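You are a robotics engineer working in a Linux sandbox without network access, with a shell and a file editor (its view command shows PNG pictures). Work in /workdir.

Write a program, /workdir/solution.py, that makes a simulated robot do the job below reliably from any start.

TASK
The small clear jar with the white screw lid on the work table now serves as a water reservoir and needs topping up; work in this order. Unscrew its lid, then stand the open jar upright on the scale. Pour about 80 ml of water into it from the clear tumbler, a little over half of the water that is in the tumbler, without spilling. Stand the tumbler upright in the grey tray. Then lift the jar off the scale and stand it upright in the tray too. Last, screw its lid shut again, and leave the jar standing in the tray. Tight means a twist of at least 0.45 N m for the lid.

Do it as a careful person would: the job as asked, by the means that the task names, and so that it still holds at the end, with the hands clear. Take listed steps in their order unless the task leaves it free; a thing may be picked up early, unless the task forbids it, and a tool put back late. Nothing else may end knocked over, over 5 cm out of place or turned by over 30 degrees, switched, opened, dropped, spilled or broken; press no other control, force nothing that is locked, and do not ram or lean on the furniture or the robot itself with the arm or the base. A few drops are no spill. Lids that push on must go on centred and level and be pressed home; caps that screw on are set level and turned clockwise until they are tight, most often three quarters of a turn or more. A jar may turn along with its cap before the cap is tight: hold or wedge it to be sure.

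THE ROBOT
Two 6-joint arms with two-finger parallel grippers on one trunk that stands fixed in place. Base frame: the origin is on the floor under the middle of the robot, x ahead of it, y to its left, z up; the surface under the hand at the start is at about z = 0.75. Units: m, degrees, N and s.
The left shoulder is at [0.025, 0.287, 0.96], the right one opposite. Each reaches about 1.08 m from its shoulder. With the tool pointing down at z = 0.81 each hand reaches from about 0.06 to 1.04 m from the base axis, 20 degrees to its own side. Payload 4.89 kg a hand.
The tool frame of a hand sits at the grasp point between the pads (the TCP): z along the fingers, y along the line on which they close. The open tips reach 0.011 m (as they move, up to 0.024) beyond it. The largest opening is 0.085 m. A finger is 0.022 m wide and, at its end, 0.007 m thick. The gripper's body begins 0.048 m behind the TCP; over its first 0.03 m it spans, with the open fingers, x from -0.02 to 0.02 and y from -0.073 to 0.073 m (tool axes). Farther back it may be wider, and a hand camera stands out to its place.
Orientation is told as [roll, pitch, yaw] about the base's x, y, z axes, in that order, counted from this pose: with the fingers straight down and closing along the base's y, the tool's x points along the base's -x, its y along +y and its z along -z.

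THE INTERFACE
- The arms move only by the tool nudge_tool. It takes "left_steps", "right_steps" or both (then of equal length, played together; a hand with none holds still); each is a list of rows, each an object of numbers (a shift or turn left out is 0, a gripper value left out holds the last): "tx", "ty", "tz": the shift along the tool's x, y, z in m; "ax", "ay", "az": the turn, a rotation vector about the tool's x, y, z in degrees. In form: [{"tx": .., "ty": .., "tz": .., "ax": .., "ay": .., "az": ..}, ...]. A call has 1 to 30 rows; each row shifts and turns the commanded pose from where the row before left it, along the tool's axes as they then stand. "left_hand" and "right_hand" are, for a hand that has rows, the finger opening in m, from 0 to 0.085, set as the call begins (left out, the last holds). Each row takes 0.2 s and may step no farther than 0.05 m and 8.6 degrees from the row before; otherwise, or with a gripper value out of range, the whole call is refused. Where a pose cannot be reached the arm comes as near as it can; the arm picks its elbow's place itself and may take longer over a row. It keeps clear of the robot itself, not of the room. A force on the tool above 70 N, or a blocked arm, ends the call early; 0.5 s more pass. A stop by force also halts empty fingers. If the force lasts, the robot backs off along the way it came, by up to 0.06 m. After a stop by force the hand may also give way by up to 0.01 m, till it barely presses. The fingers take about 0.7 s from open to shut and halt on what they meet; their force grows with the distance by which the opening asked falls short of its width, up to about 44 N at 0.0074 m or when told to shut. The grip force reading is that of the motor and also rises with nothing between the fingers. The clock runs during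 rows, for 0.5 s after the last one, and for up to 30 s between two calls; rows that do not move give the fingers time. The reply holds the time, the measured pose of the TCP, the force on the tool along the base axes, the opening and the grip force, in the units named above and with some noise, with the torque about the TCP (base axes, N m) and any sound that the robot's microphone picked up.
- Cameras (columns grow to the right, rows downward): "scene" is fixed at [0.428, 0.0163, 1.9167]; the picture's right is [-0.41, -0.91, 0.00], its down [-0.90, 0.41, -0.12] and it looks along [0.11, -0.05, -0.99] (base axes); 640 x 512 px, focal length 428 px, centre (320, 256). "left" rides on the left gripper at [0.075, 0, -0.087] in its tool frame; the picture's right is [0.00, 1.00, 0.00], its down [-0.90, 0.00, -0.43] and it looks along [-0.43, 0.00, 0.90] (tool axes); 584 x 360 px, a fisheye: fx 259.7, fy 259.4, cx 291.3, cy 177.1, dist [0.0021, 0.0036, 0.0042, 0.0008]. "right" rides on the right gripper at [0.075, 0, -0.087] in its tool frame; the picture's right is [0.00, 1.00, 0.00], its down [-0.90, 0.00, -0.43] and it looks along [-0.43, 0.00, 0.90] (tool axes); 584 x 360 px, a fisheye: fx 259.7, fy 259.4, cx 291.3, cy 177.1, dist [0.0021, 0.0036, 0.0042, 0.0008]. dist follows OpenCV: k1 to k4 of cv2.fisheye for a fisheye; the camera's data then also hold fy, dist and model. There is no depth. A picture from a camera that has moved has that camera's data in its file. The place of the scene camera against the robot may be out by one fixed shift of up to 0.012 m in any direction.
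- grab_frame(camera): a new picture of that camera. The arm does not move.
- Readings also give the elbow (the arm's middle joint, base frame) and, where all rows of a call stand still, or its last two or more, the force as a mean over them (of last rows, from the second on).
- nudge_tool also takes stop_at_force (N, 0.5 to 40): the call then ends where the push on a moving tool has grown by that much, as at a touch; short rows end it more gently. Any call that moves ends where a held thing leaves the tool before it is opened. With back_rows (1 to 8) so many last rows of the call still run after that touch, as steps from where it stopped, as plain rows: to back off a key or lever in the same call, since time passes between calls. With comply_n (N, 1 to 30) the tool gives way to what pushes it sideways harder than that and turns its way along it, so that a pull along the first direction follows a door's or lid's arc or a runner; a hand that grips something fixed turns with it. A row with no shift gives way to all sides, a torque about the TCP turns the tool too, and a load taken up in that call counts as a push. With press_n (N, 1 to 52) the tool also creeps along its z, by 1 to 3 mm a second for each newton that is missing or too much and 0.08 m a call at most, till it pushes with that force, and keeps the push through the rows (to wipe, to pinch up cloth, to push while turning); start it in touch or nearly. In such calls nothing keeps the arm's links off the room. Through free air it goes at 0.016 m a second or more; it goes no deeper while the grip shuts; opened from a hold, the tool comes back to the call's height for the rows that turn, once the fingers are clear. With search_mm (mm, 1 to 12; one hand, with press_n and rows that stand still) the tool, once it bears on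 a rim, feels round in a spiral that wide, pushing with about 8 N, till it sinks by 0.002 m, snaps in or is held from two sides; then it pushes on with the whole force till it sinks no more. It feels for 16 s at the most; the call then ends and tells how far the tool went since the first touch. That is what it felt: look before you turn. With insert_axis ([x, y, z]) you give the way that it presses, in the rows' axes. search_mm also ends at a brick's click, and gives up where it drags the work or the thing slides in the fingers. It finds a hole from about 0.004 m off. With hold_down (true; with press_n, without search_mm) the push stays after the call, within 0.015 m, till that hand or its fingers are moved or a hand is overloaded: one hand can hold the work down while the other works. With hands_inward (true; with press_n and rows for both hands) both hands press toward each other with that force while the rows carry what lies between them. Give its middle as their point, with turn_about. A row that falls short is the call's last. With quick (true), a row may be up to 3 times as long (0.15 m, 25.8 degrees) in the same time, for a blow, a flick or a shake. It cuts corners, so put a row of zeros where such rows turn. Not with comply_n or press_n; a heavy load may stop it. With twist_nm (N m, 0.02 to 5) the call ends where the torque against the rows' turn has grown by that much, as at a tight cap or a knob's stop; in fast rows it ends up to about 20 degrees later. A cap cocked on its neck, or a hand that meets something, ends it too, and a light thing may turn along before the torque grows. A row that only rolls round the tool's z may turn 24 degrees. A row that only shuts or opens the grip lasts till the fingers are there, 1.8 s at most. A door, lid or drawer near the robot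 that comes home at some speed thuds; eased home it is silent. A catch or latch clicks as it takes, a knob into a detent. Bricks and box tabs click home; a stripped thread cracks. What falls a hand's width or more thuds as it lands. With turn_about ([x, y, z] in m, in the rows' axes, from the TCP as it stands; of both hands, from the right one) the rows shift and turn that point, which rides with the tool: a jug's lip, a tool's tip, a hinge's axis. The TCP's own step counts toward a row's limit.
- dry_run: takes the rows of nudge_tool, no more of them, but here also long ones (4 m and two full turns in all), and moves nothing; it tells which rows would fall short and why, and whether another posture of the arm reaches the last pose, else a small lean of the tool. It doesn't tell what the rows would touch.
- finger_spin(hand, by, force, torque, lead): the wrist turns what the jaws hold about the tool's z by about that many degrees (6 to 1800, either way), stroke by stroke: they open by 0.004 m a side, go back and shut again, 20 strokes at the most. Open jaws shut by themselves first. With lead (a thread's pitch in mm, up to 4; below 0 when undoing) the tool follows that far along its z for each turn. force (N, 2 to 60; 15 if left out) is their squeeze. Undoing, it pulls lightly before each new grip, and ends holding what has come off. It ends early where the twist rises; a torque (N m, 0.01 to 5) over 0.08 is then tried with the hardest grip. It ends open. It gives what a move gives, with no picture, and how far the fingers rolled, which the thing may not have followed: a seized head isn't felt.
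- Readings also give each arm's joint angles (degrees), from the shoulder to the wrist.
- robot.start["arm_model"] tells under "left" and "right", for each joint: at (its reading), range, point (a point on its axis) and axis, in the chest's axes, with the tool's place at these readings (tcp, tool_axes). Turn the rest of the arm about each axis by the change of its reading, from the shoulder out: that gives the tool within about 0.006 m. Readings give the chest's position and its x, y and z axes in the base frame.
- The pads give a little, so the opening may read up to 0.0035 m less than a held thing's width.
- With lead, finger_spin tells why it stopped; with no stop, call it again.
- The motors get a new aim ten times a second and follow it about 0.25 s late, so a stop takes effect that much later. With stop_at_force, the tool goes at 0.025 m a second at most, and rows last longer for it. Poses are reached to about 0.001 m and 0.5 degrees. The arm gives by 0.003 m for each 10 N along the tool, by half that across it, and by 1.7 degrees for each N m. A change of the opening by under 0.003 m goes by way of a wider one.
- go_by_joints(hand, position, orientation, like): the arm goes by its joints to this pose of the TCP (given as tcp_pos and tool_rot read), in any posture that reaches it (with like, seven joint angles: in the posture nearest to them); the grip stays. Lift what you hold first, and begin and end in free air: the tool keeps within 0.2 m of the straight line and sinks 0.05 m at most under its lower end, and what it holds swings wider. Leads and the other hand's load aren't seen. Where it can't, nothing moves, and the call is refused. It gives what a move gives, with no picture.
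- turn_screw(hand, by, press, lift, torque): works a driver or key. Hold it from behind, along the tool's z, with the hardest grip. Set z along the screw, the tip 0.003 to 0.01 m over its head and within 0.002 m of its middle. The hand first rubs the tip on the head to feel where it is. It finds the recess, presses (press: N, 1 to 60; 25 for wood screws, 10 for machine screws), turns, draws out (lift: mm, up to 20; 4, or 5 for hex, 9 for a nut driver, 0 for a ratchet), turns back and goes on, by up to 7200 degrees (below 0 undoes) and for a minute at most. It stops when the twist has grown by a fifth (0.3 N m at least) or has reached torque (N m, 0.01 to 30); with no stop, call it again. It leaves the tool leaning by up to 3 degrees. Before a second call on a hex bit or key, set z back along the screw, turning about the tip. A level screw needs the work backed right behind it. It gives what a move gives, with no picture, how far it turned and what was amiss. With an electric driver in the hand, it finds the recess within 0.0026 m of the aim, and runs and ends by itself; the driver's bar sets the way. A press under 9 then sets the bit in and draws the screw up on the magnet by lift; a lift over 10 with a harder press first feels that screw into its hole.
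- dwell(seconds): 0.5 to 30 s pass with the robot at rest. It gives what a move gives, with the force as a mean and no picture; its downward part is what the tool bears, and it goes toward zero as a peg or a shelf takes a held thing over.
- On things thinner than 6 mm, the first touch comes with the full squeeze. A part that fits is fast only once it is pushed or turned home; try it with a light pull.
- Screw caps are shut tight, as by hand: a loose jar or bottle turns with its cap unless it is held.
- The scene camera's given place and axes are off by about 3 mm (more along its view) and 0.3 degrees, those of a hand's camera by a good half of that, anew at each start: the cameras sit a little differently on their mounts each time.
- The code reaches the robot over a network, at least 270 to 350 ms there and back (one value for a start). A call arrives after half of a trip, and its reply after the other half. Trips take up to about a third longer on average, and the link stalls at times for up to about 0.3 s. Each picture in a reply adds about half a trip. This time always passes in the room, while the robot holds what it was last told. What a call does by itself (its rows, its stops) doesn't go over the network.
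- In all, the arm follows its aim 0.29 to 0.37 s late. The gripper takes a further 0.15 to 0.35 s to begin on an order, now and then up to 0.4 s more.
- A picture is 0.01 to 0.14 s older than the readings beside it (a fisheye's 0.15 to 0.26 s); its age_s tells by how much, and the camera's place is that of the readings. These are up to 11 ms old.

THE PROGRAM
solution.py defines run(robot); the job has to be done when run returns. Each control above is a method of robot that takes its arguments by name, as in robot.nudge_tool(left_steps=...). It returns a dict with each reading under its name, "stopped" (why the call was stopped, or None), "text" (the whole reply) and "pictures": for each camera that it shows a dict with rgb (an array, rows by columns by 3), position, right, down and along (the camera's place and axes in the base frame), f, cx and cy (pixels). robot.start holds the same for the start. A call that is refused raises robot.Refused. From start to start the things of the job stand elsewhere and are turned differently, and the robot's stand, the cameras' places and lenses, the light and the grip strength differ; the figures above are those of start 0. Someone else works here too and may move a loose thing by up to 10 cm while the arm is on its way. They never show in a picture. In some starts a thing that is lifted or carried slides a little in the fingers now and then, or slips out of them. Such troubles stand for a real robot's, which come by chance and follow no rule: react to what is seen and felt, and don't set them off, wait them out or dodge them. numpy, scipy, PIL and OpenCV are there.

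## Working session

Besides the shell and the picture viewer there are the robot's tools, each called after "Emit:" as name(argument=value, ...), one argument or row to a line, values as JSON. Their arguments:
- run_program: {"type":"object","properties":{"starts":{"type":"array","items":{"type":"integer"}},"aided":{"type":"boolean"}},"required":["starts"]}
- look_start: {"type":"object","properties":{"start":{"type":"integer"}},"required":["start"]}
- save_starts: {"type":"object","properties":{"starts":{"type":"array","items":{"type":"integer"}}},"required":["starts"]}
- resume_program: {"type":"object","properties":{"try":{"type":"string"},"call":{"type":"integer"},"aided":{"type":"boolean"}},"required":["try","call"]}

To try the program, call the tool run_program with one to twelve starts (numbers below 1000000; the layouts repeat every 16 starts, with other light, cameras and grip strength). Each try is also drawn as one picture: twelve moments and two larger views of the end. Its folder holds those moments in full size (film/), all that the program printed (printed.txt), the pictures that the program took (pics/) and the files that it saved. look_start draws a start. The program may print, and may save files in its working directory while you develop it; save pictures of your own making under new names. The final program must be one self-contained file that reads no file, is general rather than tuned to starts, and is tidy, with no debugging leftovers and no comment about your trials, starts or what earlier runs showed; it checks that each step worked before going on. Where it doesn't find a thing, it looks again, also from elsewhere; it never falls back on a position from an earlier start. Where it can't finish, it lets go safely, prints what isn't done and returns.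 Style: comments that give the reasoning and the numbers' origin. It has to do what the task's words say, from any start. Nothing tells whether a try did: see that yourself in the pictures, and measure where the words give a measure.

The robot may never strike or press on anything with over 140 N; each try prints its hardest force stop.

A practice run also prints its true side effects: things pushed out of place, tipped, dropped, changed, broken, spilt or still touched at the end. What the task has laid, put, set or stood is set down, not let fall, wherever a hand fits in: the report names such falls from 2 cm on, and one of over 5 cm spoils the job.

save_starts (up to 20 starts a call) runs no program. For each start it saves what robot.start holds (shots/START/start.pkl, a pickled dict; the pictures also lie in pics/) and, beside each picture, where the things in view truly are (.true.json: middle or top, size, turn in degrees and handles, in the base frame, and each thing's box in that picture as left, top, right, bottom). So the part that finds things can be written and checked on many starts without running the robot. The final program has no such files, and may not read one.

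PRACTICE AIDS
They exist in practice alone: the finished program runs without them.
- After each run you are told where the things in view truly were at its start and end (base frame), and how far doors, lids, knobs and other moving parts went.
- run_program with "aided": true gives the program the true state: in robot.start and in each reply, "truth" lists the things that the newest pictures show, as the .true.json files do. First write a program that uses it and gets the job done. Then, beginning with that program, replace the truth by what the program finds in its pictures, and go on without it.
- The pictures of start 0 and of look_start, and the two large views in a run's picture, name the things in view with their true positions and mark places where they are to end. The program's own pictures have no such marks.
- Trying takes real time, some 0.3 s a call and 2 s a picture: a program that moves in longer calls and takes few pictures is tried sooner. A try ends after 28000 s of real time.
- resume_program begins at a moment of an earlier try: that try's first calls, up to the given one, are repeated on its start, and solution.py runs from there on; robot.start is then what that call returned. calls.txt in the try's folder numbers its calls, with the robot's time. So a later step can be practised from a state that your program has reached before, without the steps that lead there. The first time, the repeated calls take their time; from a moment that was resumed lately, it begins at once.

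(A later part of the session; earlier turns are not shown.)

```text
[151 345.9] lid_on_jar (None, 'jar', [0.9051, 0.1467, 0.7539]) cpu 0.5
Stopped: the lid is not to be seen on the jar. Not done: screw the lid shut, leave the jar in the tray.
[152 348.4]   R 5 {'stop_at_force': 3.0} p [0.8999, 0.1436, 0.8334] w 0.0692 F [0.5, -0.5, -0.3] Tz -0.01 STOP stopped in row 3 (right hand): the force on the tool changed by as muc 
[153 350.0]   R 1 {'right_hand': 0.085} p [0.8989, 0.1436, 0.8334] w 0.0848 F [0.9, -0.9, -0.6] Tz 0.0  
[154 352.3]   R 7  p [0.8381, 0.1084, 0.8481] w 0.0848 F [0.3, 0.1, -0.4] Tz -0.04  
[154 352.3] end

start 7: the program ran to its end; ended at 392 s after 170 calls; force stops 0; side effects: none; picture: runs/019_start7/film.png
truly, at the start (base frame, m): silica gel jar middle [0.535, -0.259, 0.809], turned -16.0 degrees; kitchen scale pan top [0.728, 0.11, 0.768], turned -90.0 degrees; tumbler middle [0.361, 0.129, 0.796], turned 139.0 degrees; print tray top [0.935, 0.23, 0.753], turned -90.0 degrees; lid middle [0.535, -0.259, 0.864], turned -16.0 degrees; kitchen scale tare button middle [0.624, 0.055, 0.769], slid to -0.0 (shut 0.0, open 0.002)
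truly, at the end (base frame, m): silica gel jar middle [0.905, 0.194, 0.813], turned 34.0 degrees; tumbler middle [0.909, 0.302, 0.8], turned 120.0 degrees; print tray top [0.935, 0.23, 0.753], turned -90.0 degrees; kitchen scale middle [0.71, 0.11, 0.759], turned -90.0 degrees; lid middle [0.96, 0.26, 0.761], turned 124.0 degrees; hex key middle [0.7, 0.31, 0.752], turned -10.0 degrees; printed block middle [0.835, -0.09, 0.761], turned -86.0 degrees; printed gear middle [0.66, -0.08, 0.759], turned -90.0 degrees; printed gear middle [0.688, -0.125, 0.759], turned -73.0 degrees; printed gear middle [0.64, -0.132, 0.759], turned -56.0 degrees
truly, parts that move: kitchen scale tare button slides from 0 (shut) to 2 (open) mm: -0 at the start, -0 to -0 on the way, -0 at the end
wist_nm': 0.25} p [0.895, 0.217, 0.8988] w 0.0613 F [0.9, -0.1, 2.7] Tz 0.09  
[149 351.9]   L 23 {'twist_nm': 0.25} p [0.8949, 0.2181, 0.8983] w 0.0613 F [0.5, 0.7, 5.2] Tz -0.02  
[150 353.3]   L 23 {'twist_nm': 0.25} p [0.8948, 0.2193, 0.8984] w 0.0613 F [0.8, 0.4, 4.0] Tz 0.02  
[151 354.6]   L 22 {'twist_nm': 0.25} p [0.8945, 0.22, 0.8982] w 0.0613 F [0.0, 0.9, 4.6] Tz 0.03  
[152 356.1]   L 22 {'twist_nm': 0.25} p [0.8943, 0.2208, 0.8981] w 0.0613 F [-0.9, 1.2, 3.5] Tz -0.01  
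[153 357.8]   L 21 {'twist_nm': 0.25} p [0.8944, 0.2213, 0.8979] w 0.0613 F [-0.3, 0.5, 4.8] Tz 0.0  
[154 359.2]   L 21 {'twist_nm': 0.25} p [0.8949, 0.2225, 0.8977] w 0.0613 F [1.3, 0.6, 4.3] Tz -0.04  
[155 360.9]   L 20 {'twist_nm': 0.25} p [0.8949, 0.2243, 0.8976] w 0.0613 F [0.2, 0.8, 4.2] Tz 0.03  
[156 362.4]   L 19 {'twist_nm': 0.25} p [0.8959, 0.2255, 0.8975] w 0.0613 F [0.0, 0.9, 5.7] Tz 0.07  
[157 364.0]   L 18 {'twist_nm': 0.25} p [0.8975, 0.2265, 0.8971] w 0.0613 F [-0.5, 1.4, 7.4] Tz 0.03  
[158 365.6]   L 17 {'twist_nm': 0.25} p [0.8987, 0.2278, 0.8969] w 0.0613 F [0.1, 0.3, 6.7] Tz 0.04  
[159 367.4]   L 16 {'twist_nm': 0.25} p [0.9009, 0.2291, 0.8968] w 0.0613 F [-0.9, 1.5, 6.7] Tz -0.01  
[160 368.9]   L 15 {'twist_nm': 0.25} p [0.904, 0.2306, 0.8966] w 0.0613 F [-0.9, 1.9, 8.4] Tz 0.05  
[161 370.8]   L 14 {'twist_nm': 0.25} p [0.9087, 0.2309, 0.8957] w 0.0613 F [-0.5, 2.4, 8.4] Tz 0.03  
[162 372.8]   L 12 {'twist_nm': 0.25} p [0.918, 0.2272, 0.8953] w 0.0613 F [0.3, 3.9, 9.2] Tz 0.07  
[163 375.7]   L 9 {'twist_nm': 0.25} p [0.9363, 0.2144, 0.8943] w 0.0613 F [1.6, 3.5, 8.1] Tz 0.03  
[163 375.7] tighten False cpu 0.7
[164 378.1]   L 1 {'left_hand': 0.076} p [0.9356, 0.2144, 0.8948] w 0.076 F [0.8, 0.0, -0.4] Tz 0.0  
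[165 380.3]   L 5  p [0.9329, 0.2147, 0.9184] w 0.076 F [-0.2, -0.5, -0.7] Tz -0.01  
[166 385.1]   L 19  p [0.524, 0.465, 1.1252] w 0.076 F [0.6, 0.5, 0.0] Tz -0.01  
[167 385.1] PIC right
[167 385.1] lid_on_jar (None, 'jar', [0.906, 0.1954, 0.7523]) cpu 0.6
Stopped: the lid is not to be seen on the jar. Not done: screw the lid shut, leave the jar in the tray.
[168 387.9]   R 5 {'stop_at_force': 3.0} p [0.8991, 0.1906, 0.8316] w 0.0716 F [0.9, 0.1, 0.8] Tz 0.0 STOP stopped in row 3 (right hand): the force on the tool changed by as muc 
[169 389.7]   R 1 {'right_hand': 0.085} p [0.8991, 0.1906, 0.8316] w 0.0851 F [-0.3, 0.3, -0.6] Tz -0.02  
[170 392.1]   R 7  p [0.8379, 0.1543, 0.8467] w 0.0851 F [0.0, -0.8, -0.4] Tz 0.01  
[170 392.1] end

start 9: the program ran to its end; ended at 349 s after 141 calls; force stops 0; side effects: none; picture: runs/019_start9/film.png
truly, at the start (base frame, m): silica gel jar middle [0.462, 0.042, 0.809], turned -120.0 degrees; kitchen scale pan top [0.678, 0.06, 0.768], turned -90.0 degrees; tumbler middle [0.357, 0.163, 0.796], turned 156.0 degrees; print tray top [0.904, 0.127, 0.753], turned -89.0 degrees; lid middle [0.462, 0.042, 0.864], turned -120.0 degrees
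truly, at the end (base frame, m): silica gel jar middle [0.873, 0.09, 0.813], turned -165.0 degrees; kitchen scale pan top [0.678, 0.06, 0.768], turned -90.0 degrees; tumbler middle [0.895, 0.205, 0.8], turned 137.0 degrees; print tray top [0.904, 0.127, 0.753], turned -89.0 degrees; sanding block middle [0.61, -0.52, 0.765], turned 5.0 degrees; pliers middle [0.638, -0.408, 0.758], turned -20.0 degrees; sponge middle [0.785, -0.535, 0.766]; marker pen middle [0.595, -0.66, 0.759], turned -78.0 degrees; scrap cup middle [0.74, -0.67, 0.783], turned -90.0 degrees; printed gear middle [0.59, -0.182, 0.759], turned -56.0 degrees; printed gear middle [0.638, -0.175, 0.759], turned -73.0 degrees; printed gear middle [0.61, -0.13, 0.759], turned -90.0 degrees; rubber stamp middle [0.6, -0.8, 0.789], turned -90.0 degrees
truly, parts that move: kitchen scale tare button slides from 0 (shut) to 2 (open) mm: -0 at the start, -0 to -0 on the way, -0 at the end
(0.42, 'foot', [0.8711, 0.0903, 0.7536], 'shift', [-0.0011, -0.0007, -0.0004], 'lean', [0.9, 0.4]) cpu 0.5
[120 295.5]   L 4  p [0.8732, 0.091, 0.8975] w 0.0611 F [0.3, 0.1, 1.4] Tz -0.01  
[121 296.8]   L 2  p [0.8732, 0.0909, 0.8968] w 0.0611 F [-0.6, -0.4, -0.8] Tz -0.05  
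[122 298.1]   L 2  p [0.8726, 0.0905, 0.8975] w 0.0611 F [0.4, 0.4, -0.6] Tz -0.02  
[123 302.0]   L 19 {'stop_at_force': 4} p [0.8721, 0.0899, 0.8848] w 0.0611 F [-0.8, 0.6, 1.4] Tz 0.02 STOP stopped in row 15 (left hand): the force on the tool changed by as muc 
[123 302.0] lay_lid_on [-0.0004, -0.0003, 0.1091] cpu 1.6
[124 306.3]   L 17 {'twist_nm': 0.25} p [0.8716, 0.0916, 0.8839] w 0.0611 F [-1.2, -1.4, 2.8] Tz 0.03  
[125 310.6]   L 17 {'twist_nm': 0.25} p [0.8731, 0.0916, 0.8827] w 0.0611 F [-0.2, 0.9, 0.4] Tz 0.05  
[126 312.2]   L 1 {'left_hand': 0.073} p [0.8731, 0.0915, 0.8827] w 0.0727 F [0.4, 0.4, 0.5] Tz 0.05  
[127 317.7]   L 23  p [0.8731, 0.0922, 0.882] w 0.0727 F [0.6, -0.1, 0.1] Tz 0.0  
[128 319.0]   L 2  p [0.8719, 0.0909, 0.8832] w 0.0727 F [-0.2, -1.1, -0.4] Tz 0.0  
[129 320.3]   L 2  p [0.8727, 0.0914, 0.882] w 0.0727 F [0.7, -0.3, 0.7] Tz -0.03  
[130 322.7]   L 1 {'left_hand': 0.0} p [0.8729, 0.0912, 0.8814] w 0.0614 F [0.2, -0.3, 0.3] Tz -0.01  
[131 326.6]   L 17 {'twist_nm': 0.25} p [0.8736, 0.0907, 0.8807] w 0.0614 F [-0.9, 1.9, 2.0] Tz -0.41 STOP stopped in row 16 (left hand): the torque grew by the amount asked; th 
[132 328.6]   L 5  p [0.8737, 0.0902, 0.8806] w 0.0614 F [1.1, -0.4, -0.2] Tz 0.51  
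[133 330.3]   L 4  p [0.8736, 0.0909, 0.8806] w 0.0614 F [0.7, -2.4, 0.6] Tz 0.66  
[133 330.3] tighten True cpu 0.1
[134 331.8]   L 1 {'left_hand': 0.076} p [0.8736, 0.0907, 0.8806] w 0.0763 F [-1.0, -0.7, -0.7] Tz 0.01  
[135 333.7]   L 5  p [0.8734, 0.0905, 0.9094] w 0.0763 F [-0.5, -0.3, -0.6] Tz -0.03  
[136 338.3]   L 18  p [0.5204, 0.4703, 1.1203] w 0.0763 F [0.1, -0.2, 0.3] Tz -0.01  
[137 338.3] PIC right
[137 338.3] lid_on_jar ([0.8722, 0.0896, 0.8607], 'jar', [0.8737, 0.0902, 0.7538]) cpu 0.6
[137 338.3] ===== leave_jar
[138 340.9]   R 1 {'right_hand': 0.085} p [0.8679, 0.0872, 0.8317] w 0.0846 F [-0.1, -0.6, 0.1] Tz -0.01  
[139 343.2]   R 7  p [0.8067, 0.0533, 0.8465] w 0.0846 F [1.3, -0.6, -0.2] Tz 0.0  
[140 343.2] PIC right
[140 343.2] sight ('jar', True, [0.8727, 0.09, 0.754], [(0.39, [0.8727, 0.09]), (0.39, [0.8727, 0.09])]) cpu 0.5
[141 349.1]   R 19  p [0.6203, -0.4498, 1.0469] w 0.0846 F [-0.2, 0.1, 0.2] Tz 0.04  
Done.
[141 349.1] end

start 10: the program ran to its end; ended at 335 s after 134 calls; force stops 0; side effects: none; picture: runs/019_start10/film.png
truly, at the start (base frame, m): silica gel jar middle [0.593, -0.053, 0.809], turned 173.0 degrees; kitchen scale pan top [0.778, 0.01, 0.768], turned -90.0 degrees; tumbler middle [0.411, 0.053, 0.796], turned -67.0 degrees; print tray top [0.985, 0.13, 0.753], turned -90.0 degrees; lid middle [0.593, -0.053, 0.864], turned 173.0 degrees; kitchen scale tare button middle [0.674, -0.045, 0.769], slid to -0.0 (shut 0.0, open 0.002); printed gear middle [0.69, -0.232, 0.759], turned -56.0 degrees; printed gear middle [0.71, -0.18, 0.759], turned -90.0 degrees; hex key middle [0.75, 0.21, 0.752], turned -10.0 degrees; printed gear middle [0.738, -0.225, 0.759], turned -73.0 degrees
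truly, at the end (base frame, m): silica gel jar middle [0.956, 0.092, 0.813], turned -157.0 degrees; kitchen scale pan top [0.778, 0.01, 0.768], turned -90.0 degrees; tumbler middle [0.964, 0.204, 0.8], turned -64.0 degrees; print tray top [0.985, 0.13, 0.753], turned -90.0 degrees; pliers middle [0.738, -0.457, 0.758], turned -20.0 degrees; sanding block middle [0.71, -0.57, 0.765], turned 5.0 degrees; printed gear middle [0.69, -0.232, 0.759], turned -56.0 degrees; printed gear middle [0.738, -0.225, 0.759], turned -73.0 degrees; printed gear middle [0.71, -0.18, 0.759], turned -90.0 degrees; sponge middle [0.885, -0.585, 0.766]; scrap cup middle [0.84, -0.72, 0.783], turned -90.0 degrees
truly, parts that move: kitchen scale tare button slides from 0 (shut) to 2 (open) mm: -0 at the start, -0 to -0 on the way, -0 at the end
6.6]   L 2  p [0.9531, 0.0913, 0.9] w 0.0613 F [-0.2, -0.5, -0.5] Tz 0.04  
[113 280.7]   L 19 {'stop_at_force': 4} p [0.953, 0.0919, 0.8877] w 0.0613 F [-0.4, -0.2, 0.1] Tz 0.01 STOP stopped in row 16 (left hand): the force on the tool changed by as muc 
[113 280.7] lay_lid_on [0.0, 0.0004, 0.1092] cpu 1.5
[114 285.4]   L 19 {'twist_nm': 0.25} p [0.9545, 0.0941, 0.8867] w 0.0613 F [0.6, 1.8, -0.6] Tz 0.08  
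[115 287.0]   L 1 {'left_hand': 0.073} p [0.9545, 0.0941, 0.8867] w 0.0733 F [-0.2, -0.5, -0.4] Tz 0.02  
[116 290.7]   L 14  p [0.955, 0.0945, 0.8864] w 0.0733 F [-0.7, 0.6, 0.3] Tz 0.02  
[117 292.2]   L 2  p [0.9549, 0.0929, 0.8864] w 0.0733 F [0.1, 0.6, -0.5] Tz 0.0  
[118 294.6]   L 1 {'left_hand': 0.0} p [0.9549, 0.0927, 0.8867] w 0.0615 F [-0.1, 0.1, 2.9] Tz 0.01  
[119 299.3]   L 19 {'twist_nm': 0.25} p [0.955, 0.0927, 0.8856] w 0.0615 F [-0.3, 0.5, 3.2] Tz 0.06  
[120 301.5]   L 1 {'left_hand': 0.073} p [0.9551, 0.0927, 0.8847] w 0.0731 F [-0.3, -1.0, -0.2] Tz 0.01  
[121 305.3]   L 14  p [0.9553, 0.0928, 0.8843] w 0.0731 F [-0.1, -0.6, 0.1] Tz -0.05  
[122 306.6]   L 2  p [0.9545, 0.0918, 0.8852] w 0.0731 F [0.0, 0.1, -0.2] Tz -0.05  
[123 309.0]   L 1 {'left_hand': 0.0} p [0.9549, 0.0918, 0.8856] w 0.0609 F [-1.1, 1.9, 0.8] Tz 0.0  
[124 312.2]   L 19 {'twist_nm': 0.25} p [0.9551, 0.0928, 0.8853] w 0.0609 F [-0.4, 0.8, 0.3] Tz -0.44 STOP stopped in row 12 (left hand): the torque grew by the amount asked; th 
[125 314.1]   L 5  p [0.9557, 0.0927, 0.8851] w 0.0609 F [-1.8, -0.8, 0.6] Tz 0.54  
[126 315.9]   L 4  p [0.9559, 0.0927, 0.8851] w 0.0609 F [0.1, -1.4, 0.4] Tz 0.73  
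[126 315.9] tighten True cpu 0.1
[127 317.4]   L 1 {'left_hand': 0.076} p [0.956, 0.0929, 0.8851] w 0.076 F [0.1, -0.4, -0.3] Tz 0.0  
[128 319.4]   L 5  p [0.9556, 0.0936, 0.9155] w 0.076 F [-0.2, -1.0, -0.4] Tz -0.02  
[129 324.3]   L 19  p [0.5193, 0.4674, 1.1186] w 0.076 F [-0.7, -0.2, 0.1] Tz 0.02  
[130 324.3] PIC right
[130 324.3] lid_on_jar ([0.9551, 0.0911, 0.8607], 'jar', [0.9557, 0.092, 0.7537]) cpu 0.6
[130 324.3] ===== leave_jar
[131 326.9]   R 1 {'right_hand': 0.085} p [0.9511, 0.0877, 0.8316] w 0.0852 F [-0.7, -0.9, 1.0] Tz -0.01  
[132 329.2]   R 7  p [0.9016, 0.0369, 0.8463] w 0.0852 F [0.6, 0.0, 0.4] Tz 0.0  
[133 329.2] PIC right
[133 329.2] sight ('jar', True, [0.9558, 0.0917, 0.754], [(0.38, [0.9558, 0.0917]), (0.38, [0.9558, 0.0918])]) cpu 0.6
[134 335.3]   R 19  p [0.621, -0.4489, 1.0485] w 0.0852 F [0.4, -0.6, -0.8] Tz 0.01  
Done.
[134 335.3] end

start 11: the program ran to its end; ended at 55 s after 18 calls; force stops 0; side effects: none; picture: runs/019_start11/film.png
truly, at the start (base frame, m): silica gel jar middle [0.414, -0.327, 0.809], turned -18.0 degrees; kitchen scale pan top [0.728, 0.06, 0.768], turned -90.0 degrees; tumbler middle [0.59, 0.264, 0.796], turned -173.0 degrees; print tray top [0.94, 0.192, 0.753], turned -91.0 degrees; lid middle [0.414, -0.327, 0.864], turned -18.0 degrees; printed gear middle [0.64, -0.182, 0.759], turned -56.0 degrees; printed gear middle [0.66, -0.13, 0.759], turned -90.0 degrees; printed gear middle [0.688, -0.175, 0.759], turned -73.0 degrees; kitchen scale tare button middle [0.624, 0.005, 0.769], slid to -0.0 (shut 0.0, open 0.002); pliers middle [0.688, -0.408, 0.758], turned -20.0 degrees
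truly, at the end (base frame, m): silica gel jar middle [0.54, -0.101, 0.809], turned 36.0 degrees; kitchen scale pan top [0.728, 0.06, 0.768], turned -90.0 degrees; tumbler middle [0.59, 0.264, 0.796], turned -173.0 degrees; print tray top [0.94, 0.192, 0.753], turned -91.0 degrees; lid middle [0.54, -0.101, 0.864], turned 36.0 degrees; printed gear middle [0.64, -0.182, 0.759], turned -56.0 degrees; printed gear middle [0.66, -0.13, 0.759], turned -90.0 degrees; kitchen scale tare button middle [0.624, 0.005, 0.769], slid to -0.0 (shut 0.0, open 0.002); printed gear middle [0.688, -0.175, 0.759], turned -73.0 degrees; kitchen scale middle [0.71, 0.06, 0.759], turned -90.0 degrees; pliers middle [0.688, -0.408, 0.758], turned -20.0 degrees; printed block middle [0.835, -0.14, 0.761], turned -86.0 degrees; sanding block middle [0.66, -0.52, 0.765], turned 5.0 degrees
truly, parts that move: kitchen scale tare button slides from 0 (shut) to 2 (open) mm: -0 at the start, -0 to -0 on the way, -0 at the end
[  0   0.0] ===== survey
[  0   0.0] hunt ('tray', [0.9388, 0.1954, -0.6], []) cpu 2.8
[  0   0.0] hunt ('scale', [0.7115, 0.0626, 0.375], []) cpu 2.3
[  0   0.0] hunt ('jar', [0.414, -0.3263], '') cpu 2.4
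[  0   0.0] hunt ('tumbler', [0.5887, 0.2641], '') cpu 2.4
[  0   0.0] ===== open_jar
[  1  13.8]   L 9  p [0.5204, 0.4716, 1.1201] w 0.0851 F [0.0, -0.3, 0.0] Tz -0.01  
[  2  16.7]   R 9  p [0.5206, -0.4704, 1.1205] w 0.0853 F [1.5, 0.4, 0.1] Tz -0.02  
[  3  20.8]   R 0  p [0.6399, -0.4695, 1.0797] w 0.0853 F [-0.3, 0.6, -0.5] Tz 0.0  
[  3  20.8] choose_grip ('jar', 50, -213) cpu 0.8
[  4  25.6]   R 14  p [0.3509, -0.2862, 0.9404] w 0.0853 F [0.0, -0.8, 1.5] Tz 0.02  
[  5  25.6] PIC right
[  5  25.6] sight ('jar', True, [0.4135, -0.3278, 0.75], [(0.36, [0.4135, -0.3278]), (0.36, [0.4135, -0.3278])]) cpu 0.6
[  6  28.8]   R 5  p [0.3498, -0.2878, 0.852] w 0.0853 F [-0.3, -0.6, -0.3] Tz -0.01  
[  7  28.8] PIC right
[  7  28.8] sight ('jar', True, [0.4141, -0.3277, 0.75], [(0.41, [0.4141, -0.3277]), (0.41, [0.4141, -0.3277])]) cpu 0.6
[  8  32.8]   R 9  p [0.4099, -0.3233, 0.8375] w 0.0853 F [-0.3, -0.1, -0.3] Tz 0.02  
[  9  32.8] PIC right
[  9  32.8] sight ('jar', True, [0.4133, -0.3272, 0.75], [(0.19, [0.4131, -0.3274]), (0.21, [0.4133, -0.3272])]) cpu 0.8
[ 10  35.7]   R 2  p [0.4092, -0.325, 0.8383] w 0.0853 F [0.1, 0.1, 0.2] Tz -0.01  
[ 11  38.0]   R 1 {'right_hand': 0.0} p [0.4089, -0.3251, 0.8385] w 0.0691 F [-0.2, 0.1, 3.2] Tz 0.01  
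[ 12  38.0] PIC scene
[ 12  38.0] check_scene ([[0.9388, 0.1954, -0.6], [0.7115, 0.0626, 0.375]], [(0.4, [0.5903, 0.2661]), (0.4, [0.5902, 0.2662])]) cpu 1.1
[ 13  45.7]   R 16  p [0.5365, -0.1026, 0.8756] w 0.0691 F [0.1, 0.4, -2.4] Tz 0.0  
[ 14  45.7] PIC right
[ 14  45.7] search_held (0.29, 'foot', [0.5011, -0.1162, 0.799], 'shift', [-0.0394, -0.0151, 0.0119], 'lean', [21.3, 8.3]) cpu 0.5
Stopped: row 1 steps farther than a row can; nothing moved. Not done: unscrew the lid, stand the jar on the scale, pour the water, stand the tumbler in the tray, stand the jar in the tray, screw the lid shut, leave the jar in the tray.
[ 15  51.0]   R 20 {'stop_at_force': 3.0} p [0.5356, -0.102, 0.8388] w 0.0691 F [-0.3, -0.2, 0.6] Tz -0.02 STOP stopped in row 16 (right hand): the force on the tool changed by as mu 
[ 16  52.7]   R 1 {'right_hand': 0.085} p [0.5356, -0.102, 0.8388] w 0.0849 F [0.4, 1.0, -0.2] Tz 0.0  
[ 17  55.1]   R 7  p [0.4698, -0.1269, 0.8526] w 0.0849 F [-0.8, -0.2, -0.4] Tz 0.0  
[ 17  55.1] end

start 12: the program ran to its end; ended at 359 s after 142 calls; force stops 0; side effects: none; picture: runs/019_start12/film.png
truly, at the start (base frame, m): silica gel jar middle [0.397, -0.326, 0.809], turned 172.0 degrees; kitchen scale pan top [0.728, 0.06, 0.768], turned -90.0 degrees; tumbler middle [0.368, 0.049, 0.796], turned -131.0 degrees; print tray top [0.935, 0.18, 0.753], turned -90.0 degrees; lid middle [0.397, -0.326, 0.864], turned 172.0 degrees; printed gear middle [0.64, -0.182, 0.759], turned -56.0 degrees; printed gear middle [0.688, -0.175, 0.759], turned -73.0 degrees; pliers middle [0.688, -0.408, 0.758], turned -20.0 degrees; printed gear middle [0.66, -0.13, 0.759], turned -90.0 degrees; sanding block middle [0.66, -0.52,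 0.765], turned 5.0 degrees; kitchen scale tare button middle [0.624, 0.005, 0.769], slid to -0.0 (shut 0.0, open 0.002); printed block middle [0.835, -0.14, 0.761], turned -86.0 degrees; kitchen scale middle [0.71, 0.06, 0.759], turned -90.0 degrees
truly, at the end (base frame, m): silica gel jar middle [0.909, 0.145, 0.813], turned -107.0 degrees; kitchen scale pan top [0.728, 0.06, 0.768], turned -90.0 degrees; tumbler middle [0.911, 0.253, 0.8], turned -111.0 degrees; print tray top [0.935, 0.18, 0.753], turned -90.0 degrees; sanding block middle [0.66, -0.52, 0.765], turned 5.0 degrees; pliers middle [0.688, -0.408, 0.758], turned -20.0 degrees; marker pen middle [0.645, -0.66, 0.759], turned -78.0 degrees; sponge middle [0.835, -0.535, 0.766]; scrap cup middle [0.79, -0.67, 0.783], turned -90.0 degrees; printed gear middle [0.64, -0.182, 0.759], turned -56.0 degrees; support scrap middle [0.782, -0.684, 0.76], turned -50.0 degrees; printed gear middle [0.688, -0.175, 0.759], turned -73.0 degrees; support scrap middle [0.807, -0.67, 0.76], turned -10.0 degrees; printed gear middle [0.66, -0.13, 0.759], turned -90.0 degrees; rubber stamp middle [0.65, -0.8, 0.789], turned -90.0 degrees
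truly, parts that move: kitchen scale tare button slides from 0 (shut) to 2 (open) mm: -0 at the start, -0 to -0 on the way, -0 at the end
, -0.0006], 'lean', [0.8, 0.5]) cpu 0.6
[120 303.6]   L 4  p [0.908, 0.1444, 0.8956] w 0.0602 F [0.5, 0.1, -0.6] Tz -0.01  
[121 304.9]   L 2  p [0.9084, 0.143, 0.896] w 0.0602 F [0.0, 0.4, -0.6] Tz 0.02  
[122 306.2]   L 2  p [0.9072, 0.1437, 0.8975] w 0.0602 F [0.0, -0.4, 0.2] Tz 0.0  
[123 307.5]   L 2  p [0.9082, 0.1433, 0.8975] w 0.0602 F [-0.4, 0.8, 0.2] Tz 0.0  
[124 308.8]   L 2  p [0.9075, 0.1445, 0.897] w 0.0602 F [0.1, -0.2, 0.9] Tz -0.01  
[125 312.6]   L 19 {'stop_at_force': 4} p [0.9078, 0.1439, 0.8841] w 0.0602 F [0.3, -0.4, 1.3] Tz -0.04 STOP stopped in row 15 (left hand): the force on the tool changed by as muc 
[125 312.6] lay_lid_on [-0.0004, 0.0002, 0.1089] cpu 1.8
[126 316.9]   L 17 {'twist_nm': 0.25} p [0.9075, 0.1455, 0.8834] w 0.0602 F [0.7, 1.2, 2.5] Tz 0.05  
[127 321.1]   L 17 {'twist_nm': 0.25} p [0.9092, 0.1462, 0.8824] w 0.0602 F [1.1, 0.2, 3.3] Tz 0.04  
[128 322.8]   L 1 {'left_hand': 0.073} p [0.9088, 0.1462, 0.8816] w 0.0736 F [-0.3, 0.0, -0.3] Tz 0.0  
[129 328.3]   L 23  p [0.9083, 0.146, 0.8814] w 0.0736 F [-1.1, 0.0, -0.3] Tz -0.03  
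[130 329.6]   L 2  p [0.9088, 0.1446, 0.8822] w 0.0736 F [0.5, -0.5, 0.2] Tz 0.02  
[131 331.6]   L 1 {'left_hand': 0.0} p [0.9088, 0.1446, 0.8824] w 0.0611 F [0.1, 0.8, 3.4] Tz -0.04  
[132 335.6]   L 17 {'twist_nm': 0.25} p [0.9089, 0.1452, 0.8814] w 0.0611 F [-0.1, 0.8, 0.5] Tz -0.37 STOP stopped in row 16 (left hand): the torque grew by the amount asked; th 
[133 337.5]   L 5  p [0.9091, 0.1451, 0.8813] w 0.0611 F [0.8, -1.0, -0.3] Tz 0.54  
[134 339.2]   L 4  p [0.9092, 0.145, 0.8813] w 0.0611 F [0.2, -0.9, 0.5] Tz 0.68  
[134 339.2] tighten True cpu 0.1
[135 340.7]   L 1 {'left_hand': 0.076} p [0.9091, 0.145, 0.8813] w 0.076 F [0.2, 0.1, 0.3] Tz 0.0  
[136 342.6]   L 5  p [0.9093, 0.145, 0.9108] w 0.076 F [0.2, 0.0, -0.2] Tz -0.01  
[137 347.2]   L 18  p [0.5192, 0.471, 1.1213] w 0.076 F [0.0, -0.1, -0.2] Tz 0.0  
[138 347.2] PIC right
[138 347.2] lid_on_jar ([0.9081, 0.1439, 0.8605], 'jar', [0.9092, 0.1449, 0.7534]) cpu 0.5
[138 347.2] ===== leave_jar
[139 349.8]   R 1 {'right_hand': 0.085} p [0.9033, 0.1415, 0.8329] w 0.0851 F [0.5, 0.3, -0.6] Tz 0.01  
[140 352.1]   R 7  p [0.8425, 0.1061, 0.8475] w 0.0851 F [-0.6, -0.1, 0.6] Tz -0.01  
[141 352.1] PIC right
[141 352.1] sight ('jar', True, [0.9086, 0.1449, 0.754], [(0.43, [0.9086, 0.1449]), (0.43, [0.9086, 0.1449])]) cpu 0.6
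[142 358.6]   R 21  p [0.6189, -0.4505, 1.0497] w 0.0851 F [0.2, -0.8, 0.3] Tz 0.0  
Done.
[142 358.6] end

start 15: the program ran to its end; ended at 338 s after 128 calls; force stops 0; side effects: print tray was pushed out of place; picture: runs/019_start15/film.png
truly, at the start (base frame, m): silica gel jar middle [0.439, -0.265, 0.809], turned -139.0 degrees; kitchen scale pan top [0.778, 0.06, 0.768], turned -90.0 degrees; tumbler middle [0.488, 0.086, 0.796], turned -111.0 degrees; print tray top [0.985, 0.18, 0.753], turned -90.0 degrees; lid middle [0.439, -0.265, 0.864], turned -140.0 degrees; kitchen scale tare button middle [0.674, 0.005, 0.769], slid to -0.0 (shut 0.0, open 0.002); kitchen scale middle [0.76, 0.06, 0.759], turned -90.0 degrees; printed gear middle [0.69, -0.182, 0.759], turned -56.0 degrees
truly, at the end (base frame, m): silica gel jar middle [0.925, 0.129, 0.809], turned -86.0 degrees; kitchen scale pan top [0.778, 0.06, 0.768], turned -90.0 degrees; tumbler middle [0.986, 0.268, 0.8], turned -89.0 degrees; print tray top [1.031, 0.204, 0.753], turned -73.0 degrees; kitchen scale middle [0.76, 0.06, 0.759], turned -90.0 degrees; hex key middle [0.75, 0.26, 0.752], turned -10.0 degrees; kitchen scale tare button middle [0.674, 0.005, 0.769], slid to -0.0 (shut 0.0, open 0.002); printed block middle [0.885, -0.14, 0.761], turned -86.0 degrees; printed gear middle [0.71, -0.13, 0.759], turned -90.0 degrees; printed gear middle [0.738, -0.175, 0.759], turned -73.0 degrees; lid middle [0.481, 0.24, 0.757], turned -134.0 degrees; printed gear middle [0.69, -0.182, 0.759], turned -56.0 degrees
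truly, parts that move: kitchen scale tare button slides from 0 (shut) to 2 (open) mm: -0 at the start, -0 to -0 on the way, -0 at the end
6, 0.2, -0.4] Tz 0.01  
[110 297.3] PIC right
[110 297.3] sight ('jar', True, [0.9166, 0.1188, 0.754], [(0.32, [0.9165, 0.1188]), (0.32, [0.9166, 0.1188])]) cpu 0.6
[111 301.1]   R 8  p [0.9102, 0.1168, 0.8311] w 0.0849 F [-0.1, 0.2, -0.1] Tz 0.0  
[112 301.1] PIC right
[112 301.1] sight ('jar', True, [0.918, 0.1193, 0.754], [(0.3, [0.918, 0.1193]), (0.3, [0.9178, 0.1193])]) cpu 0.7
[113 304.0]   R 2  p [0.9119, 0.1163, 0.8314] w 0.0849 F [0.8, 0.3, 0.9] Tz -0.01  
[114 306.5]   R 1 {'right_hand': 0.0} p [0.9122, 0.1168, 0.8314] w 0.0716 F [-0.1, -0.4, -0.2] Tz 0.04  
[115 312.4]   R 9  p [0.9516, 0.1418, 0.8662] w 0.0716 F [0.2, 0.4, -2.7] Tz 0.04  
[116 312.4] PIC right
[116 312.4] search_held (0.43, 'foot', [0.9605, 0.1496, 0.7844], 'shift', [0.004, 0.0034, -0.0044], 'lean', [0.3, 0.3]) cpu 0.6
[117 315.2]   R 2  p [0.9474, 0.139, 0.8679] w 0.0716 F [-0.4, 0.2, -2.6] Tz 0.03  
[118 316.6]   R 2  p [0.9474, 0.1382, 0.8698] w 0.0716 F [-0.5, 0.0, -2.6] Tz 0.02  
[119 318.9]   R 10 {'stop_at_force': 5} p [0.9478, 0.1391, 0.8611] w 0.0713 F [1.1, 0.6, 0.1] Tz -0.01 STOP stopped in row 7 (right hand): the force on the tool changed by as muc 
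[120 321.9]   R 9  p [0.945, 0.1375, 0.8695] w 0.0713 F [0.1, 0.2, -2.7] Tz -0.01  
[121 321.9] PIC right
[121 321.9] search_held (0.45, 'foot', [0.9531, 0.1443, 0.7877], 'shift', [-0.0013, -0.0011, 0.0002], 'lean', [0.8, 0.9]) cpu 0.6
[122 325.4]   R 10 {'stop_at_force': 5} p [0.9458, 0.1376, 0.8614] w 0.0713 F [0.3, 0.7, 0.5] Tz 0.0 STOP stopped in row 6 (right hand): the force on the tool changed by as muc 
[123 328.3]   R 9  p [0.946, 0.1382, 0.8699] w 0.0713 F [0.1, -0.3, -1.8] Tz 0.02  
[124 328.3] PIC right
[124 328.3] search_held (0.42, 'foot', [0.9543, 0.1457, 0.7882], 'shift', [-0.0011, -0.0009, 0.0], 'lean', [0.7, 0.4]) cpu 0.5
[125 331.7]   R 10 {'stop_at_force': 5} p [0.9469, 0.1382, 0.8613] w 0.0713 F [0.1, 0.3, -0.1] Tz 0.01 STOP stopped in row 6 (right hand): the force on the tool changed by as muc 
Stopped: the jar did not come to stand. Not done: stand the jar in the tray, screw the lid shut, leave the jar in the tray.
[126 333.4]   R 14 {'stop_at_force': 3.0} p [0.9469, 0.1383, 0.8613] w 0.0713 F [-0.3, 0.0, 1.2] Tz -0.02 STOP stopped in row 4 (right hand): the force on the tool changed by as muc 
[127 335.1]   R 1 {'right_hand': 0.085} p [0.9466, 0.1382, 0.8611] w 0.0848 F [-0.6, -0.2, -0.5] Tz -0.02  
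[128 337.6]   R 7  p [0.8937, 0.0947, 0.8755] w 0.0848 F [0.3, 0.6, -0.3] Tz 0.01  
[128 337.6] end
```

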